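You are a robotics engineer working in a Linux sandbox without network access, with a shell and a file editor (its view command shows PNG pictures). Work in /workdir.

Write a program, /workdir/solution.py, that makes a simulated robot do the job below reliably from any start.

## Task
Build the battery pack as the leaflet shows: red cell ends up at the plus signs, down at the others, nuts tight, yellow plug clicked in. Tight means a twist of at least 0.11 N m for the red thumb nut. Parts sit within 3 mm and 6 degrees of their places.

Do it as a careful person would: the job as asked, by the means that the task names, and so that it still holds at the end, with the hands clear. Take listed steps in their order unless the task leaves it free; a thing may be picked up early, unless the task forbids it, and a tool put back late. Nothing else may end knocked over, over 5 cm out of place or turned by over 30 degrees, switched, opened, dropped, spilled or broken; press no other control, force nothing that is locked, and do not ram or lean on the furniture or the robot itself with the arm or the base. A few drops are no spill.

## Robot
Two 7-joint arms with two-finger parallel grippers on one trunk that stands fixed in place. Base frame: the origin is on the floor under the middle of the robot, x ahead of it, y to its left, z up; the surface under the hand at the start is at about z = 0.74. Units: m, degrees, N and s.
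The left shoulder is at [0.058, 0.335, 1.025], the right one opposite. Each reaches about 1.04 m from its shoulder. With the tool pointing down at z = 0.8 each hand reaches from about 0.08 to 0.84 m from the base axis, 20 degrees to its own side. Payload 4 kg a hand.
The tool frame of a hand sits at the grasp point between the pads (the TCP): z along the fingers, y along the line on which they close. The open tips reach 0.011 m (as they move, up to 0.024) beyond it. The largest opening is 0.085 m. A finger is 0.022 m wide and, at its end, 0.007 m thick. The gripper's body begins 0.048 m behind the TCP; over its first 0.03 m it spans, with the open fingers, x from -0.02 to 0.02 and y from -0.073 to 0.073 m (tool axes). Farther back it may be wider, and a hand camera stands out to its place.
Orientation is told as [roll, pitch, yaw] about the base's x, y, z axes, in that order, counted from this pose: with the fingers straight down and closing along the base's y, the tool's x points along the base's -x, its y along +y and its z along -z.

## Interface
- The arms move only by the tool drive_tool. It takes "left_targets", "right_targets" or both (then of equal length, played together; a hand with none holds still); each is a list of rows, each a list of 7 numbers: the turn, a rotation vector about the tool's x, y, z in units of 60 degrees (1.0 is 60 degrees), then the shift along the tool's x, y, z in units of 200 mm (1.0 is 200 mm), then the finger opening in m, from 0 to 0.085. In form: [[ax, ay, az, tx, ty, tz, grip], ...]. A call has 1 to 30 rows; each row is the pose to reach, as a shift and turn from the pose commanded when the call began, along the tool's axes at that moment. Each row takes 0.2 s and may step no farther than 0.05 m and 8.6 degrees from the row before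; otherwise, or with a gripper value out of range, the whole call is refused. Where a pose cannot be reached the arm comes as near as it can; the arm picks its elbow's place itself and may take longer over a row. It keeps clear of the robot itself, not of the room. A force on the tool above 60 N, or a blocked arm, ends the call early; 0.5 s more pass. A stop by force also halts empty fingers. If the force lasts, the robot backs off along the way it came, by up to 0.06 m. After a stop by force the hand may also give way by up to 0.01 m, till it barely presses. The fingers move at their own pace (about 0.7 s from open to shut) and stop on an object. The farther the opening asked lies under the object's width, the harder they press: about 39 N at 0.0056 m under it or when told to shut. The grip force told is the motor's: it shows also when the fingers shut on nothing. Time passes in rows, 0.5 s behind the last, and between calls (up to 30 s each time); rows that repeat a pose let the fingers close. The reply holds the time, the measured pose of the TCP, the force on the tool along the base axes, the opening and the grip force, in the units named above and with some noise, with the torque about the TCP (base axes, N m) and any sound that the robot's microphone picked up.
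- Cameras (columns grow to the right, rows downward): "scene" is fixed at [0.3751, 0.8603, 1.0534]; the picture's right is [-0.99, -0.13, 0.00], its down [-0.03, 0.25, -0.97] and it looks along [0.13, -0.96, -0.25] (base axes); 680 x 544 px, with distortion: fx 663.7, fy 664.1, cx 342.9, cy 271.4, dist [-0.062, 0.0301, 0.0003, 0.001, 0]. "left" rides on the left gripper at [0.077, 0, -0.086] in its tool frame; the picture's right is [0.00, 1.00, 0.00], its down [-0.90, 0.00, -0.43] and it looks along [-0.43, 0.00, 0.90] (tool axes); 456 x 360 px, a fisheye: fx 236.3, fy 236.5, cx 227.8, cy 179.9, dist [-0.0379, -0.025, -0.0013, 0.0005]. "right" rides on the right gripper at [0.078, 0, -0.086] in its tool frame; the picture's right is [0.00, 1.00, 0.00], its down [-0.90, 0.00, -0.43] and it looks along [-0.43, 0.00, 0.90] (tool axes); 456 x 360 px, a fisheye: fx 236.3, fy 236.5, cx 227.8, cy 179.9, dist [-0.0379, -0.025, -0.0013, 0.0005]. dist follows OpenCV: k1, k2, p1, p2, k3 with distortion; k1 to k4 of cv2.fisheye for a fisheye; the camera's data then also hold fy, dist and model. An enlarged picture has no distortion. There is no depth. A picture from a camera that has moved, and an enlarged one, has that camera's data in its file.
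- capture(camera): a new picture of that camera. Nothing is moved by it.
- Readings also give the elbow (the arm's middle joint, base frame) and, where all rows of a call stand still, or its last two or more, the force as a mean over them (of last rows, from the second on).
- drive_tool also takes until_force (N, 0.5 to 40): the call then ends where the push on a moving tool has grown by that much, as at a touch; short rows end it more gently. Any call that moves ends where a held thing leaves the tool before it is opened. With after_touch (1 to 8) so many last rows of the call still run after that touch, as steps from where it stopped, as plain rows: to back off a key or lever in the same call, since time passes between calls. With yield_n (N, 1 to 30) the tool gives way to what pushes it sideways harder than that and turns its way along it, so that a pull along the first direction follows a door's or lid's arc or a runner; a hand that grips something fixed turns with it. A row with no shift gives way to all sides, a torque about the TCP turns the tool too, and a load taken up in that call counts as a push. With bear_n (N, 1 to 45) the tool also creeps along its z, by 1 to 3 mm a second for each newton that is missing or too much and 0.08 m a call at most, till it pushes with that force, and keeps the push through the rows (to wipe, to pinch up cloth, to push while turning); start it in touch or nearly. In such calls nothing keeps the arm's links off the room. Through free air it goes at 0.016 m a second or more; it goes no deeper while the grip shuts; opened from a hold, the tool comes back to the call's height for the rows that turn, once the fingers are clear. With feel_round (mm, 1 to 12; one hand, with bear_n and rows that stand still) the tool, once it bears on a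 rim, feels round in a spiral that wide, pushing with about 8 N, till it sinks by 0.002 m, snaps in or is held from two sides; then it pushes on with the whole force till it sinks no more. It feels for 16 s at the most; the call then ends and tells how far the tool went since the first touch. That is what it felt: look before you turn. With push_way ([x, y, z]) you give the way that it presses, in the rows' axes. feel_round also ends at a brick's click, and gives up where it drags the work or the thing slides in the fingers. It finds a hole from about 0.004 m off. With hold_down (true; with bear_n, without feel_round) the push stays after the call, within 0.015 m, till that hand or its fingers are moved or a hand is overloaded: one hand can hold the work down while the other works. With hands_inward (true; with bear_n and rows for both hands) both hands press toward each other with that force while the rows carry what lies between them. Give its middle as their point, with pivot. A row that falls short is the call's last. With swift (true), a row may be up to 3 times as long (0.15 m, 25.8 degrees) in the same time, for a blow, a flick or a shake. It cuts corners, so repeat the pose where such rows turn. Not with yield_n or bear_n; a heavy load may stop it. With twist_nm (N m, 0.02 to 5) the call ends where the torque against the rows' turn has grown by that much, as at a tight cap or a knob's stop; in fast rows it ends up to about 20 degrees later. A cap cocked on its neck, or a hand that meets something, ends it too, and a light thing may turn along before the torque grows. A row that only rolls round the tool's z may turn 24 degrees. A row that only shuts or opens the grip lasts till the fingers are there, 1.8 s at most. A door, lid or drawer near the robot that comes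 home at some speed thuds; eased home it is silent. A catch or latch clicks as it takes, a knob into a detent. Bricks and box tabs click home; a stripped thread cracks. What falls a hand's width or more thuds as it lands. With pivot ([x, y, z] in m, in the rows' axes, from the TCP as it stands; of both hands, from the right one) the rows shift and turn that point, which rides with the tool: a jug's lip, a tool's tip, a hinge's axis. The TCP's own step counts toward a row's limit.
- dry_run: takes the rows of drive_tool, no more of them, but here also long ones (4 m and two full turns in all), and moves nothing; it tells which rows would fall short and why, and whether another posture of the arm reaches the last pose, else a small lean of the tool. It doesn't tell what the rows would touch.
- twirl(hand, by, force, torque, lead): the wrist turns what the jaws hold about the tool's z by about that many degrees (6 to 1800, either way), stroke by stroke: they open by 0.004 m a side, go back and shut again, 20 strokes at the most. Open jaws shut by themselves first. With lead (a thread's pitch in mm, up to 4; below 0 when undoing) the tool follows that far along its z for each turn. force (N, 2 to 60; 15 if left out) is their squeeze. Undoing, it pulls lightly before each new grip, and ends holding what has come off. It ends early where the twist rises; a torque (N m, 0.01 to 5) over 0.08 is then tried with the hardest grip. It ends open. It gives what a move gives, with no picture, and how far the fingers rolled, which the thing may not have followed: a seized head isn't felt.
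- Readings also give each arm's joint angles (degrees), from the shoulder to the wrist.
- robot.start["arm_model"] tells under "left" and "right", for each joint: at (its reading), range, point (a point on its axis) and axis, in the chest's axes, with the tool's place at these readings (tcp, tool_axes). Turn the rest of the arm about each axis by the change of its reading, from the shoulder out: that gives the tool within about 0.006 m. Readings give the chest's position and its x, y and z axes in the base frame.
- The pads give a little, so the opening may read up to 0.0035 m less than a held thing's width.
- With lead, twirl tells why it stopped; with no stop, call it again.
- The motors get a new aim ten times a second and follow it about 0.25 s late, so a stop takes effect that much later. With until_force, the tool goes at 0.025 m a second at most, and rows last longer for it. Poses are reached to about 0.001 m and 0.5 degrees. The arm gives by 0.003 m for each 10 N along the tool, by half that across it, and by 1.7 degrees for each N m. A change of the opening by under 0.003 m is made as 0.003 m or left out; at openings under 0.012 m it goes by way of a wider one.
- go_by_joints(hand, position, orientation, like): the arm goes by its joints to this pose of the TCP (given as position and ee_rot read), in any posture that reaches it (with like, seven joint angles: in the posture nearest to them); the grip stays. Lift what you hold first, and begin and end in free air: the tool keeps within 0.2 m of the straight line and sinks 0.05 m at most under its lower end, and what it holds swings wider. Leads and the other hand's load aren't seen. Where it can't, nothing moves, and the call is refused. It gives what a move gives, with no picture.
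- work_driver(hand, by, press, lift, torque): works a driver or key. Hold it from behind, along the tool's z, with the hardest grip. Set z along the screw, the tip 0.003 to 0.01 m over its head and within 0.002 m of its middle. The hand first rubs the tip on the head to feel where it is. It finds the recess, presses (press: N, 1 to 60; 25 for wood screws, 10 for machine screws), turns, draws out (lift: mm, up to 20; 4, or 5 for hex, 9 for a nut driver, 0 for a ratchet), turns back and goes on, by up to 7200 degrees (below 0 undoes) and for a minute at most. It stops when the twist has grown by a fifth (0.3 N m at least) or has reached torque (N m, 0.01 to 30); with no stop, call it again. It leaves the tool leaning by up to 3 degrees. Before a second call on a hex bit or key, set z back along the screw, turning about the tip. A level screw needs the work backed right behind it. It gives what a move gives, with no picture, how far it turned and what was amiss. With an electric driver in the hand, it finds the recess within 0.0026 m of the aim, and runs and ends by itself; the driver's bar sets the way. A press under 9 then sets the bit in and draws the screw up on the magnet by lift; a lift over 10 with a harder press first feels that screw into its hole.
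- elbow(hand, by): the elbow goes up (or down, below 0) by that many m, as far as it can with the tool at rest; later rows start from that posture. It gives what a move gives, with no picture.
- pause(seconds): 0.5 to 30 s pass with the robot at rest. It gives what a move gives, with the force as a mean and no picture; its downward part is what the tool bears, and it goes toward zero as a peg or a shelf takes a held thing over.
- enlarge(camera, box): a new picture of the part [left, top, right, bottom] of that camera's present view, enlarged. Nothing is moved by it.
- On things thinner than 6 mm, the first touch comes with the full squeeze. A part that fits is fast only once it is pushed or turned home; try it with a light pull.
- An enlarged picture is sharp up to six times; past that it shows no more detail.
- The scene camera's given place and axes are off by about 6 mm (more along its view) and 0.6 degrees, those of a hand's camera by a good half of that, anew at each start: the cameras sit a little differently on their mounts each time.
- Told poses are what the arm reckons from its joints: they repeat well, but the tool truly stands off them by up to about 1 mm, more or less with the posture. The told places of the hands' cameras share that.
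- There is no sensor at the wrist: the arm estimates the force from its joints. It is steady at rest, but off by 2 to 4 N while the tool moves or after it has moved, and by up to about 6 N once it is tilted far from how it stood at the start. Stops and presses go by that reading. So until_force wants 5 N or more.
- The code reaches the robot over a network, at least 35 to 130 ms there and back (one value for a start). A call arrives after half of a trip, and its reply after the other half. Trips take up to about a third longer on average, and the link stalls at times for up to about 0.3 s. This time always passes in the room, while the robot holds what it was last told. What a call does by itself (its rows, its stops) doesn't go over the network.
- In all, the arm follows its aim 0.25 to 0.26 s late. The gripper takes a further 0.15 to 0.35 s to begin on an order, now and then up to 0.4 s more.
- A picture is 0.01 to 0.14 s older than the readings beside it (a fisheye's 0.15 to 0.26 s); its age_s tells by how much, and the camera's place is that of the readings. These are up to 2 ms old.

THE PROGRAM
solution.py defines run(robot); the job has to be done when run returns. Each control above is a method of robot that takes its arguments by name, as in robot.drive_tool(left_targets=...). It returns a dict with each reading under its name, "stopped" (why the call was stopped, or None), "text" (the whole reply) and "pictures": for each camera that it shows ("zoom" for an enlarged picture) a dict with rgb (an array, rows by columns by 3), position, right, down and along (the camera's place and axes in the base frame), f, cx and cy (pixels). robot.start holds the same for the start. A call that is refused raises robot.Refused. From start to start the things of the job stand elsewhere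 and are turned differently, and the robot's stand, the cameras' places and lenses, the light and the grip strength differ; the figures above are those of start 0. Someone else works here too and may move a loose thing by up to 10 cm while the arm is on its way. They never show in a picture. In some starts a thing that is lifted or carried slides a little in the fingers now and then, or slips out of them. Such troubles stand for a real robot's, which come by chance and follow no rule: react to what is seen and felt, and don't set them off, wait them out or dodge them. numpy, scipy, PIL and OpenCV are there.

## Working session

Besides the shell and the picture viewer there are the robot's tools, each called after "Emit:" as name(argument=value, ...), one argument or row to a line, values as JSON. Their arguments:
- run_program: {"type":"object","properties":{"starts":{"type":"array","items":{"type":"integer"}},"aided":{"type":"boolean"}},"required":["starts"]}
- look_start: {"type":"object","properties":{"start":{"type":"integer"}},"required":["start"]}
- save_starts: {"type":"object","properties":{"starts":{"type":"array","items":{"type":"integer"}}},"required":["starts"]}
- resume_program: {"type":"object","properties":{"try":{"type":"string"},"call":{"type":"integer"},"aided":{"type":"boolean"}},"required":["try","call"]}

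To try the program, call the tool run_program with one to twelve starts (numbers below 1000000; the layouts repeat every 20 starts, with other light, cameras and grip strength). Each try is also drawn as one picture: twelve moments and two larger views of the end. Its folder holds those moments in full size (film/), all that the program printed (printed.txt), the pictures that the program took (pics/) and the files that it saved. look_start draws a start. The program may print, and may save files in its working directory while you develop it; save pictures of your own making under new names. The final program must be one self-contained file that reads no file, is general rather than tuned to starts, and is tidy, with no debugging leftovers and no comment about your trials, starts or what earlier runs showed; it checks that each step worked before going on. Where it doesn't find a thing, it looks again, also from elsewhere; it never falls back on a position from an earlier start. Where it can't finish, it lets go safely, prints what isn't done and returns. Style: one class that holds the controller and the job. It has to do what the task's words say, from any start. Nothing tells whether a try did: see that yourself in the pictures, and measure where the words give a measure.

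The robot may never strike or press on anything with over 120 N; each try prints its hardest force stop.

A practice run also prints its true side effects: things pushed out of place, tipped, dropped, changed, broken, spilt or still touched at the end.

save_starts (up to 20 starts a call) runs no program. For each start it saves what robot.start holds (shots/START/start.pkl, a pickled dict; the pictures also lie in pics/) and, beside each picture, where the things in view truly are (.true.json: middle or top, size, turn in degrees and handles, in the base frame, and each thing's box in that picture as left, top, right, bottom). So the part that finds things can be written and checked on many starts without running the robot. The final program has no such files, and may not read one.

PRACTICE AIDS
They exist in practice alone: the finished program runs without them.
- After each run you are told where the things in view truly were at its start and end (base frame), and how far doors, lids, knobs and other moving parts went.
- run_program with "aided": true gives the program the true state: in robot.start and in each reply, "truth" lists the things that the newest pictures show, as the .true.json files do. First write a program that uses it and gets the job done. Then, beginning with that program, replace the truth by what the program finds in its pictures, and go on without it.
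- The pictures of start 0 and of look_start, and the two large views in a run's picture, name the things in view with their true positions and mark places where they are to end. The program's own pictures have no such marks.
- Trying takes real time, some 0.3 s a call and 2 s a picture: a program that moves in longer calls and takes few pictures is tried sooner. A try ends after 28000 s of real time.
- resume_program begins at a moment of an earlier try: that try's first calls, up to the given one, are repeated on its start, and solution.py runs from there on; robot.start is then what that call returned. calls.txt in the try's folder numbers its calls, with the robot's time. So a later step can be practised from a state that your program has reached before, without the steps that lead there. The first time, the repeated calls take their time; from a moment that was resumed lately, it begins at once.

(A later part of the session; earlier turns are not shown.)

Emit:
run_program(
  starts=[310,313,315,318,319,301,311,317,309,314,300,306],
)

```text
start 310: the program ran to its end; ended at 108 s after 65 calls; force stops 0; side effects: none; picture: runs/014_start310/film.png
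truly, at the start (base frame, m): green cell middle [0.364, 0.342, 0.759], turned -80.0 degrees; green cell middle [0.371, 0.3, 0.759], turned -80.0 degrees; green cell middle [0.379, 0.259, 0.759], turned -80.0 degrees; green cell middle [0.386, 0.217, 0.759], turned -80.0 degrees; green cell middle [0.393, 0.176, 0.759], turned -80.0 degrees; green cell middle [0.4, 0.135, 0.759], turned -80.0 degrees; grey cell frame middle [0.431, -0.187, 0.747], turned -81.0 degrees; copper link middle [0.759, -0.304, 0.748], turned -112.0 degrees; copper link middle [0.609, -0.355, 0.748], turned 2.0 degrees; copper link middle [0.393, -0.021, 0.748], turned -112.0 degrees; blue pack cover middle [0.532, -0.269, 0.747], turned -85.0 degrees; red thumb nut middle [0.441, 0.423, 0.746], turned -93.0 degrees; red thumb nut middle [0.492, 0.328, 0.746], turned -156.0 degrees; yellow arming plug middle [0.467, 0.249, 0.746], turned 23.0 degrees; cell holder middle [0.537, 0.01, 0.784], turned -85.0 degrees; leaflet middle [0.701, 0.051, 0.873], turned -85.0 degrees
truly, at the end (base frame, m): green cell middle [0.364, 0.342, 0.759], turned -80.0 degrees; green cell middle [0.371, 0.3, 0.759], turned -80.0 degrees; green cell middle [0.379, 0.259, 0.759], turned -80.0 degrees; green cell middle [0.386, 0.217, 0.759], turned -80.0 degrees; green cell middle [0.393, 0.176, 0.759], turned -80.0 degrees; green cell middle [0.4, 0.135, 0.759], turned -80.0 degrees; grey cell frame middle [0.431, -0.187, 0.747], turned -81.0 degrees; copper link middle [0.759, -0.304, 0.748], turned -112.0 degrees; copper link middle [0.609, -0.355, 0.748], turned 2.0 degrees; copper link middle [0.393, -0.021, 0.748], turned -112.0 degrees; blue pack cover middle [0.532, -0.269, 0.747], turned -85.0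 degrees; red thumb nut middle [0.441, 0.423, 0.746], turned -93.0 degrees; red thumb nut middle [0.492, 0.328, 0.746], turned -156.0 degrees; yellow arming plug middle [0.467, 0.249, 0.746], turned 23.0 degrees; cell board middle [0.382, 0.238, 0.745], turned -80.0 degrees; folded yellow club t-shirt middle [0.336, 0.671, 0.771], turned -83.0 degrees
Trouble: the left arm fell short: it is at its limit.
Trouble: the left arm fell short: it is at its limit.
Nothing is fitted: the holder couldn't be measured.

start 313: the program ran to its end; ended at 679 s after 372 calls; force stops 0; side effects: pk base tipped; picture: runs/014_start313/film.png
truly, at the start (base frame, m): green cell middle [0.394, 0.327, 0.759], turned -99.0 degrees; green cell middle [0.388, 0.286, 0.759], turned -99.0 degrees; green cell middle [0.381, 0.245, 0.759], turned -99.0 degrees; green cell middle [0.375, 0.203, 0.759], turned -99.0 degrees; green cell middle [0.368, 0.162, 0.759], turned -99.0 degrees; green cell middle [0.362, 0.12, 0.759], turned -99.0 degrees; grey cell frame middle [0.372, -0.238, 0.747], turned -92.0 degrees; copper link middle [0.355, -0.419, 0.748], turned -104.0 degrees; copper link middle [0.679, -0.395, 0.748], turned 121.0 degrees; copper link middle [0.599, -0.37, 0.748], turned -4.0 degrees; blue pack cover middle [0.434, -0.335, 0.747], turned -88.0 degrees; red thumb nut middle [0.486, 0.253, 0.746], turned 38.0 degrees; red thumb nut middle [0.552, 0.206, 0.746], turned -61.0 degrees; yellow arming plug middle [0.577, 0.122, 0.746], turned -59.0 degrees; plug rest middle [0.506, 0.153, 0.746], turned -92.0 degrees; cell board middle [0.378, 0.224, 0.745], turned -99.0 degrees
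truly, at the end (base frame, m): green cell middle [0.4, -0.129, 0.755], turned 175.0 degrees; green cell middle [0.399, -0.077, 0.755], turned 134.0 degrees; green cell middle [0.386, -0.022, 0.751], turned -95.0 degrees; green cell middle [0.399, -0.102, 0.755], turned -35.0 degrees; green cell middle [0.396, -0.052, 0.754], turned 43.0 degrees; green cell middle [0.403, 0.002, 0.755], turned -44.0 degrees; grey cell frame middle [0.35, -0.264, 0.747], turned -91.0 degrees; copper link middle [0.355, -0.419, 0.748], turned -104.0 degrees; copper link middle [0.679, -0.395, 0.748], turned 121.0 degrees; copper link middle [0.599, -0.37, 0.748], turned -4.0 degrees; blue pack cover middle [0.434, -0.335, 0.747], turned -88.0 degrees; red thumb nut middle [0.486, 0.253, 0.746], turned 38.0 degrees; red thumb nut middle [0.552, 0.206, 0.746], turned -61.0 degrees; yellow arming plug middle [0.577, 0.122, 0.746], turned -59.0 degrees; folded yellow club t-shirt middle [0.37, 0.612, 0.771], turned -90.0 degrees; folded yellow club t-shirt middle [0.373, 0.616, 0.75], turned -93.0 degrees
Trouble: the right arm fell short: it is at its limit.
Trouble: the holder couldn't be measured.
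Trouble: there is no room to put the frame down.
Trouble: the holder couldn't be measured.
Trouble: there is no room to put the frame down.
Trouble: the holder couldn't be measured.
Trouble: the holder couldn't be measured.
Trouble: the holder couldn't be measured.
Not fitted: frame, link, link, link, cover, nut, nut, plug.

start 315: the program ran to its end; ended at 1187 s after 509 calls; force stops 0; side effects: none; picture: runs/014_start315/film.png
truly, at the start (base frame, m): green cell middle [0.402, 0.263, 0.759], turned -100.0 degrees; green cell middle [0.395, 0.222, 0.759], turned -100.0 degrees; green cell middle [0.388, 0.18, 0.759], turned -100.0 degrees; green cell middle [0.381, 0.139, 0.759], turned -100.0 degrees; green cell middle [0.374, 0.098, 0.759], turned -100.0 degrees; green cell middle [0.367, 0.056, 0.759], turned -100.0 degrees; grey cell frame middle [0.365, -0.091, 0.747], turned -67.0 degrees; copper link middle [0.568, -0.133, 0.748], turned -111.0 degrees; copper link middle [0.618, -0.408, 0.748], turned 6.0 degrees; copper link middle [0.404, -0.232, 0.748], turned -38.0 degrees; blue pack cover middle [0.459, -0.392, 0.747], turned -99.0 degrees; red thumb nut middle [0.535, 0.282, 0.746], turned 171.0 degrees; red thumb nut middle [0.57, 0.22, 0.746], turned -120.0 degrees; yellow arming plug middle [0.583, 0.12, 0.746], turned 95.0 degrees; plug rest middle [0.518, 0.166, 0.746], turned -93.0 degrees; cell board middle [0.385, 0.16, 0.745], turned -100.0 degrees
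truly, at the end (base frame, m): green cell middle [0.494, -0.108, 0.771], turned -8.0 degrees; green cell middle [0.497, -0.057, 0.771], turned -4.0 degrees; green cell middle [0.5, -0.005, 0.771], turned -5.0 degrees; green cell middle [0.495, -0.083, 0.771], turned 176.0 degrees; green cell middle [0.498, -0.031, 0.771], turned 176.0 degrees; green cell middle [0.501, 0.021, 0.771], turned 176.0 degrees; grey cell frame middle [0.497, -0.044, 0.791], turned -93.0 degrees; blue pack cover middle [0.498, -0.043, 0.805], turned -93.0 degrees; red thumb nut middle [0.492, -0.135, 0.818], turned 131.0 degrees; red thumb nut middle [0.502, 0.048, 0.818], turned -115.0 degrees; yellow arming plug middle [0.491, -0.16, 0.77], turned -93.0 degrees; folded yellow club t-shirt middle [0.394, 0.628, 0.771], turned -92.0 degrees; folded yellow club t-shirt middle [0.397, 0.632, 0.75], turned -94.0 degrees; cell board middle [0.385, 0.16, 0.745], turned -100.0 degrees; plug rest middle [0.518, 0.166, 0.746], turned -93.0 degrees; red coil spring middle [0.408, -0.79, 0.769], turned -93.0 degrees
The pack is built.

start 318: the program ran to its end; ended at 648 s after 375 calls; force stops 0; side effects: pk base tipped; picture: runs/014_start318/film.png
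truly, at the start (base frame, m): green cell middle [0.46, 0.268, 0.759], turned -100.0 degrees; green cell middle [0.453, 0.226, 0.759], turned -100.0 degrees; green cell middle [0.446, 0.185, 0.759], turned -100.0 degrees; green cell middle [0.438, 0.144, 0.759], turned -100.0 degrees; green cell middle [0.431, 0.102, 0.759], turned -100.0 degrees; green cell middle [0.424, 0.061, 0.759], turned -100.0 degrees; grey cell frame middle [0.379, -0.211, 0.747], turned -78.0 degrees; copper link middle [0.635, -0.408, 0.748], turned 45.0 degrees; copper link middle [0.393, -0.074, 0.748], turned -14.0 degrees; copper link middle [0.646, -0.283, 0.748], turned 92.0 degrees; blue pack cover middle [0.486, -0.283, 0.747], turned 86.0 degrees; red thumb nut middle [0.553, 0.426, 0.746], turned 17.0 degrees; red thumb nut middle [0.703, 0.231, 0.746], turned 9.0 degrees; yellow arming plug middle [0.616, 0.165, 0.746], turned -137.0 degrees; plug rest middle [0.553, 0.194, 0.746], turned -96.0 degrees; cell board middle [0.442, 0.164, 0.745], turned -100.0 degrees
truly, at the end (base frame, m): green cell middle [0.449, -0.008, 0.757], turned 148.0 degrees; green cell middle [0.446, 0.042, 0.76], turned 104.0 degrees; green cell middle [0.45, -0.034, 0.757], turned -30.0 degrees; green cell middle [0.447, 0.017, 0.756], turned 34.0 degrees; green cell middle [0.445, 0.07, 0.761], turned 115.0 degrees; green cell middle [0.449, -0.059, 0.757], turned -147.0 degrees; grey cell frame middle [0.389, -0.213, 0.747], turned -95.0 degrees; copper link middle [0.635, -0.408, 0.748], turned 45.0 degrees; copper link middle [0.393, -0.073, 0.748], turned -14.0 degrees; copper link middle [0.646, -0.283, 0.748], turned 92.0 degrees; blue pack cover middle [0.486, -0.283, 0.747], turned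 86.0 degrees; red thumb nut middle [0.553, 0.426, 0.746], turned 17.0 degrees; red thumb nut middle [0.703, 0.231, 0.746], turned 9.0 degrees; yellow arming plug middle [0.616, 0.165, 0.746], turned -137.0 degrees; cell board middle [0.442, 0.165, 0.745], turned -100.0 degrees; plug rest middle [0.553, 0.194, 0.746], turned -96.0 degrees
Trouble: the frame slipped out of the right hand.
Trouble: the right arm fell short: it is at its limit.
Trouble: the holder couldn't be measured.
Trouble: the holder couldn't be measured.
Trouble: the holder couldn't be measured.
Trouble: the holder couldn't be measured.
Not fitted: frame, link, link, link, cover, nut, nut, plug.

start 319: the program ran to its end; ended at 1416 s after 599 calls; force stops 0; side effects: none; picture: runs/014_start319/film.png
truly, at the start (base frame, m): green cell middle [0.433, 0.319, 0.759], turned -88.0 degrees; green cell middle [0.434, 0.277, 0.759], turned -88.0 degrees; green cell middle [0.436, 0.235, 0.759], turned -88.0 degrees; green cell middle [0.437, 0.194, 0.759], turned -88.0 degrees; green cell middle [0.438, 0.152, 0.759], turned -88.0 degrees; green cell middle [0.44, 0.11, 0.759], turned -88.0 degrees; grey cell frame middle [0.471, -0.267, 0.747], turned -79.0 degrees; copper link middle [0.672, -0.386, 0.748], turned -112.0 degrees; copper link middle [0.676, -0.08, 0.748], turned -45.0 degrees; copper link middle [0.64, -0.242, 0.748], turned -71.0 degrees; blue pack cover middle [0.578, -0.241, 0.747], turned -90.0 degrees; red thumb nut middle [0.527, 0.428, 0.746], turned 172.0 degrees; red thumb nut middle [0.521, 0.356, 0.746], turned -17.0 degrees; yellow arming plug middle [0.646, 0.184, 0.746], turned 31.0 degrees; cell board middle [0.436, 0.215, 0.745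], turned -88.0 degrees; plug rest middle [0.562, 0.231, 0.746], turned -83.0 degrees
truly, at the end (base frame, m): green cell middle [0.579, 0.009, 0.771], turned 8.0 degrees; green cell middle [0.572, 0.06, 0.771], turned 6.0 degrees; green cell middle [0.582, -0.017, 0.771], turned -173.0 degrees; green cell middle [0.576, 0.035, 0.771], turned -175.0 degrees; green cell middle [0.569, 0.086, 0.771], turned -173.0 degrees; green cell middle [0.584, -0.043, 0.771], turned 8.0 degrees; grey cell frame middle [0.577, 0.021, 0.791], turned -83.0 degrees; blue pack cover middle [0.577, 0.021, 0.805], turned -83.0 degrees; red thumb nut middle [0.587, -0.07, 0.818], turned 165.0 degrees; red thumb nut middle [0.566, 0.113, 0.818], turned -51.0 degrees; yellow arming plug middle [0.59, -0.094, 0.77], turned -83.0 degrees; folded yellow club t-shirt middle [0.363, 0.666, 0.771], turned -82.0 degrees; cell board middle [0.436, 0.215, 0.745], turned -88.0 degrees; folded yellow club t-shirt middle [0.366, 0.671, 0.75], turned -85.0 degrees; plug rest middle [0.562, 0.231, 0.746], turned -83.0 degrees; damper middle [0.458, -0.761, 0.8], turned -83.0 degrees
Trouble: the link is no longer where it was.
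Trouble: the right arm fell short: it is at its limit.
Trouble: the right arm fell short: it is at its limit.
Trouble: the right arm fell short: it is at its limit.
Trouble: the right arm fell short: it is at its limit.
Trouble: the right arm fell short: it is at its limit.
Trouble: the right arm fell short: it is at its limit.
Not fitted: plug.

start 301: the program ran to its end; ended at 731 s after 410 calls; force stops 0; side effects: pk base tipped; pk frame is still touched; picture: runs/014_start301/film.png
truly, at the start (base frame, m): green cell middle [0.368, 0.306, 0.759], turned -100.0 degrees; green cell middle [0.36, 0.264, 0.759], turned -100.0 degrees; green cell middle [0.353, 0.223, 0.759], turned -100.0 degrees; green cell middle [0.346, 0.181, 0.759], turned -100.0 degrees; green cell middle [0.339, 0.14, 0.759], turned -100.0 degrees; green cell middle [0.331, 0.099, 0.759], turned -100.0 degrees; grey cell frame middle [0.312, -0.19, 0.747], turned -106.0 degrees; copper link middle [0.536, -0.166, 0.748], turned 136.0 degrees; copper link middle [0.579, -0.387, 0.748], turned -96.0 degrees; copper link middle [0.497, -0.413, 0.748], turned 79.0 degrees; blue pack cover middle [0.47, -0.273, 0.747], turned 166.0 degrees; red thumb nut middle [0.506, 0.365, 0.746], turned -36.0 degrees; red thumb nut middle [0.476, 0.285, 0.746], turned -147.0 degrees; yellow arming plug middle [0.463, 0.166, 0.746], turned -8.0 degrees; plug rest middle [0.497, 0.209, 0.746], turned -95.0 degrees; cell board middle [0.35, 0.202, 0.745], turned -100.0 degrees
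truly, at the end (base frame, m): green cell middle [0.376, -0.045, 0.754], turned 133.0 degrees; green cell middle [0.38, 0.008, 0.755], turned 135.0 degrees; green cell middle [0.378, 0.058, 0.755], turned -151.0 degrees; green cell middle [0.379, -0.018, 0.755], turned -76.0 degrees; green cell middle [0.382, 0.033, 0.755], turned 138.0 degrees; green cell middle [0.382, 0.085, 0.755], turned 34.0 degrees; grey cell frame middle [0.381, -0.43, 0.978], turned -120.0 degrees; copper link middle [0.536, -0.166, 0.748], turned 136.0 degrees; copper link middle [0.579, -0.387, 0.748], turned -96.0 degrees; copper link middle [0.497, -0.413, 0.748], turned 79.0 degrees; blue pack cover middle [0.47, -0.273, 0.747], turned 166.0 degrees; red thumb nut middle [0.506, 0.365, 0.746], turned -36.0 degrees; red thumb nut middle [0.476, 0.285, 0.746], turned -147.0 degrees; yellow arming plug middle [0.463, 0.166, 0.746], turned -8.0 degrees; folded yellow club t-shirt middle [0.385, 0.674, 0.771], turned -93.0 degrees; cell board middle [0.348, 0.202, 0.745], turned -100.0 degrees
Trouble: the cell slipped out of the left hand.
Trouble: the cell slipped out of the left hand.
Trouble: the right arm fell short: it is at its limit.
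Trouble: the holder couldn't be measured.
Trouble: there is no room to put the frame down.
Trouble: the holder couldn't be measured.
Trouble: there is no room to put the frame down.
Trouble: the holder couldn't be measured.
Trouble: there is no room to put the frame down.
Trouble: the holder couldn't be measured.
Trouble: there is no room to put the frame down.
Trouble: the holder couldn't be measured.
Trouble: there is no room to put the frame down.
Not fitted: frame, link, link, link, cover, nut, nut, plug.
Trouble: there is no room to put the frame down.

start 311: the program ran to its end; ended at 1349 s after 581 calls; force stops 0; side effects: none; picture: runs/014_start311/film.png
truly, at the start (base frame, m): green cell middle [0.344, 0.314, 0.759], turned -81.0 degrees; green cell middle [0.351, 0.273, 0.759], turned -81.0 degrees; green cell middle [0.357, 0.231, 0.759], turned -81.0 degrees; green cell middle [0.364, 0.19, 0.759], turned -81.0 degrees; green cell middle [0.37, 0.148, 0.759], turned -81.0 degrees; green cell middle [0.376, 0.107, 0.759], turned -81.0 degrees; grey cell frame middle [0.389, -0.195, 0.747], turned -85.0 degrees; copper link middle [0.576, -0.006, 0.748], turned -47.0 degrees; copper link middle [0.551, -0.165, 0.748], turned 61.0 degrees; copper link middle [0.652, -0.343, 0.748], turned 147.0 degrees; blue pack cover middle [0.488, -0.298, 0.747], turned -77.0 degrees; red thumb nut middle [0.568, 0.27, 0.746], turned -175.0 degrees; red thumb nut middle [0.436, 0.266, 0.746], turned -3.0 degrees; yellow arming plug middle [0.437, 0.218, 0.748], turned 173.0 degrees; plug rest middle [0.491, 0.275, 0.746], turned -86.0 degrees; cell board middle [0.36, 0.21, 0.745], turned -81.0 degrees
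truly, at the end (base frame, m): green cell middle [0.495, 0.103, 0.771], turned 6.0 degrees; green cell middle [0.501, 0.025, 0.771], turned -176.0 degrees; green cell middle [0.497, 0.077, 0.771], turned -175.0 degrees; green cell middle [0.493, 0.129, 0.771], turned -173.0 degrees; green cell middle [0.503, -0.001, 0.771], turned 7.0 degrees; green cell middle [0.499, 0.052, 0.771], turned 7.0 degrees; grey cell frame middle [0.498, 0.065, 0.791], turned -85.0 degrees; blue pack cover middle [0.498, 0.065, 0.805], turned 94.0 degrees; red thumb nut middle [0.505, -0.027, 0.818], turned -112.0 degrees; red thumb nut middle [0.49, 0.156, 0.818], turned 22.0 degrees; yellow arming plug middle [0.507, -0.051, 0.77], turned -85.0 degrees; plug rest middle [0.491, 0.275, 0.746], turned -86.0 degrees; cell board middle [0.36, 0.21, 0.745], turned -81.0 degrees; damper middle [0.415, -0.707, 0.8], turned -86.0 degrees; red coil spring middle [0.506, -0.687, 0.769], turned -86.0 degrees; folded yellow club t-shirt middle [0.308, 0.717, 0.771], turned -84.0 degrees
Trouble: the right arm fell short: it is at its limit.
Trouble: the right arm fell short: it is at its limit.
Trouble: the right arm fell short: it is at its limit.
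Trouble: the right arm fell short: it is at its limit.
Trouble: the right arm fell short: it is at its limit.
Trouble: the right arm fell short: it is at its limit.
Not fitted: plug.

start 317: the program ran to its end; ended at 1519 s after 634 calls; force stops 0; side effects: none; picture: runs/014_start317/film.png
truly, at the start (base frame, m): green cell middle [0.525, 0.29, 0.759], turned -96.0 degrees; green cell middle [0.52, 0.248, 0.759], turned -96.0 degrees; green cell middle [0.515, 0.206, 0.759], turned -96.0 degrees; green cell middle [0.51, 0.164, 0.759], turned -96.0 degrees; green cell middle [0.506, 0.123, 0.759], turned -96.0 degrees; green cell middle [0.501, 0.081, 0.759], turned -96.0 degrees; grey cell frame middle [0.524, -0.451, 0.747], turned 93.0 degrees; copper link middle [0.458, -0.12, 0.748], turned -180.0 degrees; copper link middle [0.426, -0.282, 0.748], turned 96.0 degrees; copper link middle [0.423, -0.176, 0.748], turned 85.0 degrees; blue pack cover middle [0.687, -0.421, 0.747], turned 179.0 degrees; red thumb nut middle [0.713, 0.343, 0.746], turned 104.0 degrees; red thumb nut middle [0.639, 0.255, 0.746], turned 116.0 degrees; yellow arming plug middle [0.593, 0.088, 0.746], turned 89.0 degrees; cell board middle [0.513, 0.185, 0.745], turned -96.0 degrees; plug rest middle [0.604, 0.126, 0.746], turned -92.0 degrees
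truly, at the end (base frame, m): green cell middle [0.584, -0.15, 0.771], turned -2.0 degrees; green cell middle [0.586, -0.098, 0.771], turned -2.0 degrees; green cell middle [0.588, -0.046, 0.771], turned -1.0 degrees; green cell middle [0.585, -0.124, 0.771], turned 177.0 degrees; green cell middle [0.587, -0.071, 0.771], turned 180.0 degrees; green cell middle [0.589, -0.019, 0.771], turned 175.0 degrees; grey cell frame middle [0.586, -0.084, 0.791], turned 88.0 degrees; blue pack cover middle [0.587, -0.084, 0.805], turned -92.0 degrees; red thumb nut middle [0.583, -0.176, 0.818], turned 27.0 degrees; red thumb nut middle [0.59, 0.008, 0.818], turned 85.0 degrees; yellow arming plug middle [0.582, -0.2, 0.77], turned -92.0 degrees; folded yellow club t-shirt middle [0.474, 0.586, 0.771], turned -91.0 degrees; folded yellow club t-shirt middle [0.477, 0.59, 0.75], turned -94.0 degrees; cell board middle [0.513, 0.185, 0.745], turned -96.0 degrees
Trouble: the link is no longer where it was.
Trouble: the right arm fell short: it is at its limit.
Trouble: the right arm fell short: it is at its limit.
Trouble: the right arm fell short: it is at its limit.
Trouble: the right arm fell short: it is at its limit.
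Trouble: the right arm fell short: it is at its limit.
Trouble: the right arm fell short: it is at its limit.
Not fitted: plug.

start 309: the program ran to its end; ended at 1622 s after 682 calls; force stops 0; side effects: none; picture: runs/014_start309/film.png
truly, at the start (base frame, m): green cell middle [0.616, 0.32, 0.759], turned -94.0 degrees; green cell middle [0.614, 0.278, 0.759], turned -94.0 degrees; green cell middle [0.611, 0.236, 0.759], turned -94.0 degrees; green cell middle [0.608, 0.194, 0.759], turned -94.0 degrees; green cell middle [0.606, 0.152, 0.759], turned -94.0 degrees; green cell middle [0.603, 0.111, 0.759], turned -94.0 degrees; grey cell frame middle [0.529, -0.321, 0.747], turned -97.0 degrees; copper link middle [0.754, -0.235, 0.748], turned -133.0 degrees; copper link middle [0.548, -0.179, 0.748], turned 67.0 degrees; copper link middle [0.739, -0.325, 0.748], turned -139.0 degrees; blue pack cover middle [0.662, -0.302, 0.747], turned -102.0 degrees; red thumb nut middle [0.824, 0.341, 0.746], turned 122.0 degrees; red thumb nut middle [0.71, 0.244, 0.746], turned 119.0 degrees; yellow arming plug middle [0.803, 0.136, 0.746], turned -37.0 degrees; cell board middle [0.61, 0.215, 0.745], turned -94.0 degrees; cell holder middle [0.713, -0.046, 0.784], turned -97.0 degrees
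truly, at the end (base frame, m): green cell middle [0.707, -0.098, 0.771], turned -6.0 degrees; green cell middle [0.713, -0.047, 0.771], turned -8.0 degrees; green cell middle [0.72, 0.006, 0.771], turned -7.0 degrees; green cell middle [0.71, -0.072, 0.771], turned 176.0 degrees; green cell middle [0.716, -0.021, 0.771], turned 172.0 degrees; green cell middle [0.723, 0.031, 0.771], turned 175.0 degrees; grey cell frame middle [0.715, -0.033, 0.791], turned -97.0 degrees; blue pack cover middle [0.715, -0.033, 0.805], turned -97.0 degrees; red thumb nut middle [0.704, -0.125, 0.818], turned 74.0 degrees; red thumb nut middle [0.726, 0.058, 0.818], turned 121.0 degrees; yellow arming plug middle [0.701, -0.148, 0.77], turned -97.0 degrees; cell board middle [0.61, 0.215, 0.745], turned -94.0 degrees; folded yellow club t-shirt middle [0.658, 0.643, 0.771], turned -96.0 degrees; damper middle [0.48, -0.774, 0.8], turned -97.0 degrees; folded yellow club t-shirt middle [0.661, 0.647, 0.75], turned -98.0 degrees
Trouble: the left hand missed the nut.
Trouble: no nut was found that can be picked up.
Trouble: the nut is no longer where it was.
Trouble: the right arm fell short: it is at its limit.
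Trouble: the right hand missed the plug.
Trouble: the right arm fell short: it is at its limit.
Trouble: the right arm fell short: it is at its limit.
Trouble: the right arm fell short: it is at its limit.
Trouble: the right arm fell short: it is at its limit.
Not fitted: plug.

start 314: the program ran to its end; ended at 1278 s after 538 calls; force stops 0; side effects: none; picture: runs/014_start314/film.png
truly, at the start (base frame, m): green cell middle [0.562, 0.259, 0.759], turned -92.0 degrees; green cell middle [0.561, 0.217, 0.759], turned -92.0 degrees; green cell middle [0.559, 0.175, 0.759], turned -92.0 degrees; green cell middle [0.557, 0.133, 0.759], turned -92.0 degrees; green cell middle [0.556, 0.091, 0.759], turned -92.0 degrees; green cell middle [0.554, 0.049, 0.759], turned -92.0 degrees; grey cell frame middle [0.458, -0.303, 0.747], turned -92.0 degrees; copper link middle [0.492, -0.064, 0.748], turned 24.0 degrees; copper link middle [0.726, -0.178, 0.748], turned 51.0 degrees; copper link middle [0.53, -0.249, 0.748], turned 61.0 degrees; blue pack cover middle [0.679, -0.337, 0.747], turned 69.0 degrees; red thumb nut middle [0.751, 0.271, 0.746], turned 71.0 degrees; red thumb nut middle [0.757, 0.176, 0.746], turned 61.0 degrees; yellow arming plug middle [0.741, 0.096, 0.746], turned -60.0 degrees; cell board middle [0.558, 0.154, 0.745], turned -92.0 degrees; cell holder middle [0.64, -0.092, 0.784], turned -96.0 degrees
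truly, at the end (base frame, m): green cell middle [0.635, -0.145, 0.771], turned -4.0 degrees; green cell middle [0.641, -0.093, 0.771], turned -6.0 degrees; green cell middle [0.646, -0.042, 0.771], turned -8.0 degrees; green cell middle [0.638, -0.119, 0.771], turned 175.0 degrees; green cell middle [0.644, -0.067, 0.771], turned 174.0 degrees; green cell middle [0.649, -0.015, 0.771], turned 173.0 degrees; grey cell frame middle [0.642, -0.08, 0.791], turned -96.0 degrees; blue pack cover middle [0.642, -0.08, 0.805], turned 83.0 degrees; red thumb nut middle [0.632, -0.172, 0.818], turned -79.0 degrees; red thumb nut middle [0.652, 0.011, 0.818], turned 93.0 degrees; yellow arming plug middle [0.629, -0.196, 0.77], turned -96.0 degrees; folded yellow club t-shirt middle [0.577, 0.596, 0.771], turned -95.0 degrees; folded yellow club t-shirt middle [0.58, 0.6, 0.75], turned -98.0 degrees; cell board middle [0.558, 0.154, 0.745], turned -92.0 degrees; damper middle [0.353, -0.816, 0.8], turned -96.0 degrees; damper middle [0.417, -0.823, 0.8], turned -96.0 degrees
Trouble: the plug is no longer where it was.
The pack is built.

start 300: the program ran to its end; ended at 1435 s after 587 calls; force stops 3, the hardest at 76 N; side effects: pk base tipped; picture: runs/014_start300/film.png
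truly, at the start (base frame, m): green cell middle [0.493, 0.286, 0.759], turned -98.0 degrees; green cell middle [0.487, 0.245, 0.759], turned -98.0 degrees; green cell middle [0.482, 0.203, 0.759], turned -98.0 degrees; green cell middle [0.476, 0.162, 0.759], turned -98.0 degrees; green cell middle [0.47, 0.12, 0.759], turned -98.0 degrees; green cell middle [0.464, 0.078, 0.759], turned -98.0 degrees; grey cell frame middle [0.446, -0.28, 0.747], turned -78.0 degrees; copper link middle [0.687, 0.019, 0.748], turned 4.0 degrees; copper link middle [0.73, -0.351, 0.748], turned 39.0 degrees; copper link middle [0.48, 0.009, 0.748], turned 22.0 degrees; blue pack cover middle [0.576, -0.319, 0.747], turned -99.0 degrees; red thumb nut middle [0.599, 0.343, 0.746], turned 83.0 degrees; red thumb nut middle [0.709, 0.273, 0.746], turned 20.0 degrees; yellow arming plug middle [0.564, 0.188, 0.746], turned -127.0 degrees; cell board middle [0.479, 0.182, 0.745], turned -98.0 degrees; cell holder middle [0.602, -0.034, 0.784], turned -95.0 degrees
truly, at the end (base frame, m): green cell middle [0.49, -0.134, 0.757], turned 76.0 degrees; green cell middle [0.503, -0.084, 0.758], turned -98.0 degrees; green cell middle [0.517, -0.034, 0.758], turned -89.0 degrees; green cell middle [0.497, -0.109, 0.758], turned -106.0 degrees; green cell middle [0.51, -0.059, 0.758], turned 85.0 degrees; green cell middle [0.523, -0.009, 0.758], turned 91.0 degrees; grey cell frame middle [0.488, -0.066, 0.759], turned -105.0 degrees; blue pack cover middle [0.475, -0.063, 0.758], turned -105.0 degrees; red thumb nut middle [0.438, -0.149, 0.759], turned -104.0 degrees; red thumb nut middle [0.485, 0.029, 0.758], turned 66.0 degrees; yellow arming plug middle [0.473, -0.184, 0.76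], turned -100.0 degrees; cell board middle [0.479, 0.182, 0.745], turned -98.0 degrees; damper middle [0.329, -0.764, 0.8], turned -95.0 degrees; damper middle [0.393, -0.769, 0.8], turned -95.0 degrees; red coil spring middle [0.487, -0.765, 0.769], turned -95.0 degrees; plug rest middle [0.632, 0.186, 0.746], turned -95.0 degrees
Trouble: the link is no longer where it was.
Trouble: the right arm fell short: it is at its limit.
Trouble: the plug doesn't go into its seat.
Trouble: the holder couldn't be measured.
Trouble: the right arm fell short: stopped in row 11 (right hand): the force on the tool passed its limit at 72 N (the readings are from after the stop); the commanded pose is now the measured one.
Trouble: the holder couldn't be measured.
Trouble: the right arm fell short: stopped in row 11 (right hand): the force on the tool passed its limit at 73 N (the readings are from after the stop); the commanded pose is now the measured one.
Trouble: the holder couldn't be measured.
Trouble: the right arm fell short: stopped in row 10 (right hand): the force on the tool passed its limit at 76 N (the readings are from after the stop); the commanded pose is now the measured one.
Trouble: the plug slipped out of the right hand.
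Not fitted: plug.

start 306: the program ran to its end; ended at 1451 s after 627 calls; force stops 0; side effects: none; picture: runs/014_start306/film.png
truly, at the start (base frame, m): green cell middle [0.397, 0.406, 0.759], turned -74.0 degrees; green cell middle [0.408, 0.365, 0.759], turned -74.0 degrees; green cell middle [0.419, 0.325, 0.759], turned -74.0 degrees; green cell middle [0.431, 0.284, 0.759], turned -74.0 degrees; green cell middle [0.442, 0.244, 0.759], turned -74.0 degrees; green cell middle [0.453, 0.203, 0.759], turned -74.0 degrees; grey cell frame middle [0.502, -0.112, 0.747], turned 119.0 degrees; copper link middle [0.801, -0.196, 0.748], turned 37.0 degrees; copper link middle [0.674, -0.064, 0.748], turned -74.0 degrees; copper link middle [0.693, -0.263, 0.748], turned 100.0 degrees; blue pack cover middle [0.577, -0.322, 0.747], turned 114.0 degrees; red thumb nut middle [0.537, 0.501, 0.746], turned 23.0 degrees; red thumb nut middle [0.626, 0.268, 0.746], turned -8.0 degrees; yellow arming plug middle [0.624, 0.316, 0.746], turned -36.0 degrees; cell board middle [0.425, 0.305, 0.745], turned -74.0 degrees; cell holder middle [0.584, 0.05, 0.784], turned -84.0 degrees
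truly, at the end (base frame, m): green cell middle [0.59, -0.003, 0.771], turned 7.0 degrees; green cell middle [0.584, 0.049, 0.771], turned 7.0 degrees; green cell middle [0.578, 0.101, 0.771], turned 6.0 degrees; green cell middle [0.587, 0.023, 0.771], turned -173.0 degrees; green cell middle [0.581, 0.075, 0.771], turned -172.0 degrees; green cell middle [0.576, 0.127, 0.771], turned 1.0 degrees; grey cell frame middle [0.582, 0.062, 0.791], turned 96.0 degrees; blue pack cover middle [0.582, 0.063, 0.805], turned -84.0 degrees; red thumb nut middle [0.593, -0.029, 0.818], turned 13.0 degrees; red thumb nut middle [0.572, 0.154, 0.818], turned -11.0 degrees; yellow arming plug middle [0.596, -0.053, 0.77], turned -83.0 degrees; cell board middle [0.425, 0.304, 0.745], turned -74.0 degrees; plug rest middle [0.569, 0.272, 0.746], turned -84.0 degrees; folded yellow club t-shirt middle [0.372, 0.708, 0.771], turned -82.0 degrees; damper middle [0.461, -0.719, 0.8], turned -84.0 degrees; folded yellow club t-shirt middle [0.374, 0.712, 0.75], turned -85.0 degrees
Trouble: the cell slipped out of the left hand.
Trouble: the cell slipped out of the left hand.
Trouble: the link slipped out of the right hand.
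Trouble: the right arm fell short: it is at its limit.
Trouble: the right arm fell short: it is at its limit.
Trouble: the right arm fell short: it is at its limit.
Trouble: the right arm fell short: it is at its limit.
Trouble: the right arm fell short: it is at its limit.
Trouble: the right arm fell short: it is at its limit.
Not fitted: plug.
```

```bash
cd /workdir; for s in 310 313 318 301; do echo "== $s"; grep -n -m1 -B5 -A2 "fell short" runs/014_start$s/log.txt | cut -c1-700; done
```

```text
== 310
14-26 t42 travel<park<calibrate r 25 [ 380.3 -430.3  999.7] [0.0, 0.2, -120.0] F [0.4, 1.3, -0.9] T [-0.22, 0.05, -0.05] o85.3 j4 109 j7 83 
15-27 t48 travel<calibrate l 14 [533.4  53.6 962.2] [0.0, 0.3, 95.4] F [-0.3, 0.3, -0.6] T [-0.08, -0.13, 0.02] o85.3 j4 73 j7 17 
16-30 t50 travel<calibrate l 7 [524.  112.9 857.6] [0.2, -0.1, 95.4] F [1.0, -1.1, 1.3] T [0.15, 0.05, -0.06] o85.3 j4 90 j7 12 
17-32 t52 travel<calibrate l 8 [531.5  45.8 879.6] [0.2, -0.1, 95.6] F [-0.6, -0.5, 0.5] T [0.21, -0.24, -0.09] o85.3 j4 80 j7 9 ['left hand out of reach, approached as far as the arm can: row 4 (row 4: joint 1 at its end (1 is at the shoulder); short by 0.025 m and 0.0 degrees)']
18-CAL left [-0.02 -0.79 1.62 | 0.2 -0.2 0.0] holder [534.01 20.28 740.38 | 0.0 0.0 -84.7] [1.06 1.01 1.05]
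19:PRINT Trouble: the left arm fell short: it is at its limit.
20-33 t55 travel<park<find_holder l 14 [380.8 431.4 999. ] [-0.2, 0.1, 119.5] F [0.1, -2.1, -0.4] T [0.34, -0.13, -0.06] o85.3 j4 110 j7 11 
21-34 t60 travel<find_holder r 22 [ 460.   -29.8 1029.9] [-0.1, -14.8, -0.2] F [-0.3, -0.6, -1.2] T [0.0, -0.16, 0.09] o85.3 j4 88 j7 132 
== 313
326-297 t525 push_home r 15 [491.1 -32.9 833.1] [-0.2, 0.6, -91.4] F [-0.7, -0.2, 0.6] T [0.16, 0.17, -0.27] o36.0 j4 89 j7 92 ["stopped in row 10 (right hand): the force on the tool changed by as much as was asked; the commanded pose now lies on the row's line, as far along as the tool got"]
327-298 t529 push_home r 15 [491.6 -32.5 833. ] [-0.3, 0.4, -91.5] F [-2.5, -2.1, 13.2] T [-0.01, 0.13, -0.34] o36.0 j4 89 j7 92 
328-299 t532 push_home r 15 [491.7 -32.2 832.7] [-0.2, 0.5, -91.5] F [-4.3, -3.2, 21.7] T [0.26, 0.2, -0.03] o36.0 j4 89 j7 92 
329-300 t534 push_home r 8 [491.1 -32.7 843. ] [-0.4, 0.4, -91.4] F [-0.8, 0.8, -5.7] T [0.13, 0.01, -0.13] o36.0 j4 88 j7 91 
330-   short 30.64 snapped False
331:PRINT Trouble: the right arm fell short: it is at its limit.
332-301 t537 travel<locate r 7 [453.  -40.8 910.6] [0.2, -0.5, -89.8] F [-1.2, 0.0, -0.2] T [0.01, -0.06, -0.06] o36.0 j4 91 j7 89 
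333-303 t541 travel<locate r 20 [ 449.4 -225.3  905.6] [-0.1, 0.4, -89.8] F [-1.7, -0.6, -1.0] T [0.2, -0.16, 0.02] o36.0 j4 108 j7 113 
== 318
347-316 t547 push_home r 15 [524.5 -14.3 832. ] [-0.4, 0.5, -95.5] F [2.2, 0.7, 3.0] T [-0.23, 0.46, 0.01] o36.0 j4 80 j7 84 ["stopped in row 11 (right hand): the force on the tool changed by as much as was asked; the commanded pose now lies on the row's line, as far along as the tool got"]
348-317 t550 push_home r 15 [524.8 -14.2 831.8] [-0.2, 0.5, -95.6] F [0.6, 1.4, 13.6] T [-0.56, 0.39, 0.09] o36.0 j4 80 j7 84 
349-318 t554 push_home r 15 [524.8 -14.  831.4] [-0.2, 0.7, -95.6] F [-0.2, -1.1, 20.7] T [-0.26, 0.49, -0.06] o36.0 j4 80 j7 84 
350-319 t557 push_home r 9 [524.4 -14.2 843.3] [-0.3, 0.5, -95.5] F [2.0, 0.0, -5.3] T [-0.19, 0.38, 0.09] o36.0 j4 79 j7 83 
351-   short 31.17 snapped False
352:PRINT Trouble: the right arm fell short: it is at its limit.
353-320 t559 travel<locate r 7 [494.4   5.6 910.2] [0.0, -0.2, -89.9] F [3.1, -1.0, -0.9] T [-0.03, 0.52, 0.08] o36.0 j4 77 j7 82 
354-322 t564 travel<locate r 20 [ 476.6 -178.1  906.1] [0.0, -0.2, -89.9] F [0.9, -0.5, 0.2] T [-0.07, 0.29, -0.01] o36.0 j4 101 j7 105 
== 301
369-334 t551 push_home r 15 [471.9  -0.2 830.8] [0.0, -0.5, -94.5] F [-1.3, 0.6, -0.4] T [-0.33, 0.22, -0.06] o36.1 j4 88 j7 83 ["stopped in row 11 (right hand): the force on the tool changed by as much as was asked; the commanded pose now lies on the row's line, as far along as the tool got"]
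370-335 t555 push_home r 15 [472.1   0.1 830.5] [0.2, -0.5, -94.5] F [-2.3, -0.9, 12.7] T [-0.53, 0.36, 0.05] o36.1 j4 88 j7 83 
371-336 t558 push_home r 15 [472.1   0.3 830.1] [0.2, -0.2, -94.5] F [-4.3, -0.6, 21.4] T [-0.56, 0.41, 0.02] o36.1 j4 88 j7 83 
372-337 t561 push_home r 9 [471.7  -0.2 841.3] [0.2, -0.4, -94.3] F [1.1, 0.6, -7.1] T [-0.11, 0.32, -0.06] o36.1 j4 87 j7 82 
373-   short 29.81 snapped False
374:PRINT Trouble: the right arm fell short: it is at its limit.
375-338 t563 travel<locate r 7 [440.7  18.6 907.4] [-0.1, 0.1, -90.1] F [0.3, -0.3, -7.5] T [-0.02, 0.09, 0.04] o36.1 j4 86 j7 80 
376-340 t567 travel<locate r 20 [ 425.5 -165.   907. ] [0.0, 0.1, -90.1] F [0.3, -0.7, -2.8] T [0.03, 0.04, -0.06] o36.1 j4 109 j7 102 
```

```bash
cd /workdir && for s in 319 311 317 309 300 306; do echo "== $s"; grep -n -m1 -B4 -A1 "PRINT Trouble.*fell short" runs/014_start$s/log.txt | cut -c1-600; done
```

```text
== 319
597-523 t1251 push_home r 15 [590.8 -99.5 792.8] [0.1, -14.9, 96.7] F [-8.7, -3.3, 24.6] T [-0.27, 0.27, -0.08] o19.9 j4 82 j7 -56 ['heard: snap']
598-   short -0.11 snapped True
599-524 t1253 set_fingers<let_go r 1 [591.3 -99.4 791.9] [0.2, -14.9, 96.7] F [-0.4, -1.1, 2.2] T [-0.1, 0.04, -0.25] o30.1 j4 82 j7 -56 
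600-525 t1255  r 8 [590.3 -99.  823.7] [0.2, -14.9, 96.7] F [-0.6, -0.4, -0.2] T [0.0, 0.04, -0.34] o30.1 j4 81 j7 -57 
601:PRINT Trouble: the right arm fell short: it is at its limit.
602-526 t1262 travel<look_over_seat<retake r 30 [ 588.  -140.   903.4] [0.2, -0.4, -90.2] F [-0.5, 0.4, 2.5] T [-0.36, 0.12, -0.04] o30.1 j4 75 j7 92 
== 311
577-505 t1183 push_home r 15 [507.3 -58.1 791.8] [-0.2, -15.5, 94.3] F [-6.7, -2.4, 25.3] T [0.13, 0.18, 0.03] o20.0 j4 98 j7 -54 ['heard: snap']
578-   short -0.65 snapped True
579-506 t1185 set_fingers<let_go r 1 [507.3 -58.5 791.9] [-0.2, -15.4, 94.2] F [-0.1, -0.5, 1.9] T [-0.01, -0.04, -0.02] o29.9 j4 98 j7 -54 
580-507 t1187  r 8 [507.3 -58.6 824.2] [0.0, -15.0, 94.2] F [-1.1, -1.1, -0.3] T [0.08, -0.1, -0.14] o29.9 j4 97 j7 -57 
581:PRINT Trouble: the right arm fell short: it is at its limit.
582-508 t1194 travel<look_over_seat<retake r 30 [507.3 -97.9 903.6] [0.1, -0.3, -89.8] F [0.8, -1.0, -0.1] T [0.06, 0.16, -0.04] o29.9 j4 88 j7 90 
== 317
636-558 t1350 push_home r 15 [ 581.8 -206.6  793.3] [0.1, -14.8, 88.2] F [-8.6, -2.5, 24.1] T [-0.04, 0.0, 0.04] o20.0 j4 90 j7 -65 ['heard: snap']
637-   short -0.63 snapped True
638-559 t1352 set_fingers<let_go r 1 [ 581.3 -206.6  793.4] [0.1, -14.8, 88.2] F [-0.5, -1.2, 1.7] T [0.05, -0.16, -0.01] o30.0 j4 91 j7 -65 
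639-560 t1354  r 8 [ 581.4 -206.2  824.9] [0.3, -14.8, 87.7] F [0.6, 0.4, -2.5] T [-0.17, 0.16, 0.1] o30.0 j4 90 j7 -68 
640:PRINT Trouble: the right arm fell short: it is at its limit.
641-561 t1361 travel<look_over_seat<retake r 30 [ 560.3 -245.8  904.4] [0.3, -0.1, -89.7] F [-2.0, 0.3, 0.6] T [-0.22, -0.24, 0.04] o30.0 j4 86 j7 76 
== 309
701-613 t1475 push_home r 15 [ 701.5 -156.4  793. ] [2.5, -15.3, 83.2] F [-16.6, -2.4, 33.5] T [-0.03, 0.16, 0.3] o19.9 j4 55 j7 -88 ['heard: snap']
702-   short -0.73 snapped True
703-614 t1477 set_fingers<let_go r 1 [ 701.4 -156.4  793.1] [2.5, -15.3, 83.2] F [-1.6, 1.5, 2.6] T [-0.05, -0.18, 0.15] o30.0 j4 55 j7 -88 
704-615 t1479  r 8 [ 702.4 -155.9  815.6] [2.9, -15.1, 82.6] F [-2.0, 1.2, 1.6] T [0.09, -0.36, 0.02] o30.0 j4 53 j7 -90 
705:PRINT Trouble: the right arm fell short: it is at its limit.
706-616 t1486 travel<look_over_seat<retake r 30 [ 560.7 -174.5  903.5] [-1.1, 1.8, -116.5] F [-0.7, 2.1, 1.4] T [-0.17, 0.17, 0.04] o30.0 j4 83 j7 42 
== 300
616-541 t1301 push_home r 15 [ 592.8 -144.6  790.1] [0.7, -17.4, 85.7] F [-8.0, -1.0, 34.9] T [0.45, 0.29, 0.11] o20.0 j4 87 j7 -72 ['heard: snap']
617-   short -1.13 snapped True
618-542 t1303 set_fingers<let_go r 1 [ 592.7 -144.6  790.2] [0.7, -17.4, 85.6] F [0.3, -1.0, -0.4] T [0.28, 0.03, 0.07] o29.9 j4 87 j7 -72 
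619-543 t1305  r 8 [ 591.6 -148.4  812.1] [1.5, -16.1, 85.4] F [0.3, -0.7, 1.0] T [0.22, -0.05, -0.13] o29.9 j4 85 j7 -75 
620:PRINT Trouble: the right arm fell short: it is at its limit.
621-544 t1312 travel<look_over_seat<retake r 30 [ 559.6 -179.3  902.5] [0.2, 0.6, -96.8] F [1.0, -0.3, 0.0] T [-0.03, 0.14, 0.02] o29.9 j4 83 j7 62 
== 306
634-553 t1289 push_home r 15 [596.7 -59.5 791.9] [0.2, -15.3, 96.5] F [-8.1, -2.0, 24.5] T [0.04, 0.48, 0.06] o20.0 j4 78 j7 -61 ['heard: snap']
635-   short -0.46 snapped True
636-554 t1291 set_fingers<let_go r 1 [597.6 -59.6 790.6] [0.2, -15.2, 96.5] F [-0.3, 0.4, 1.6] T [0.05, 0.26, -0.01] o30.0 j4 77 j7 -62 
637-555 t1293  r 8 [597.  -59.4 822.4] [0.6, -14.6, 95.9] F [-0.8, 0.7, -1.3] T [-0.02, 0.04, -0.12] o30.0 j4 76 j7 -64 
638:PRINT Trouble: the right arm fell short: it is at its limit.
639-556 t1300 travel<look_over_seat<retake r 30 [ 593.6 -101.4  903.6] [0.3, 0.1, -89.9] F [-0.2, -1.7, -1.8] T [0.37, 0.2, -0.01] o29.7 j4 70 j7 88 
```

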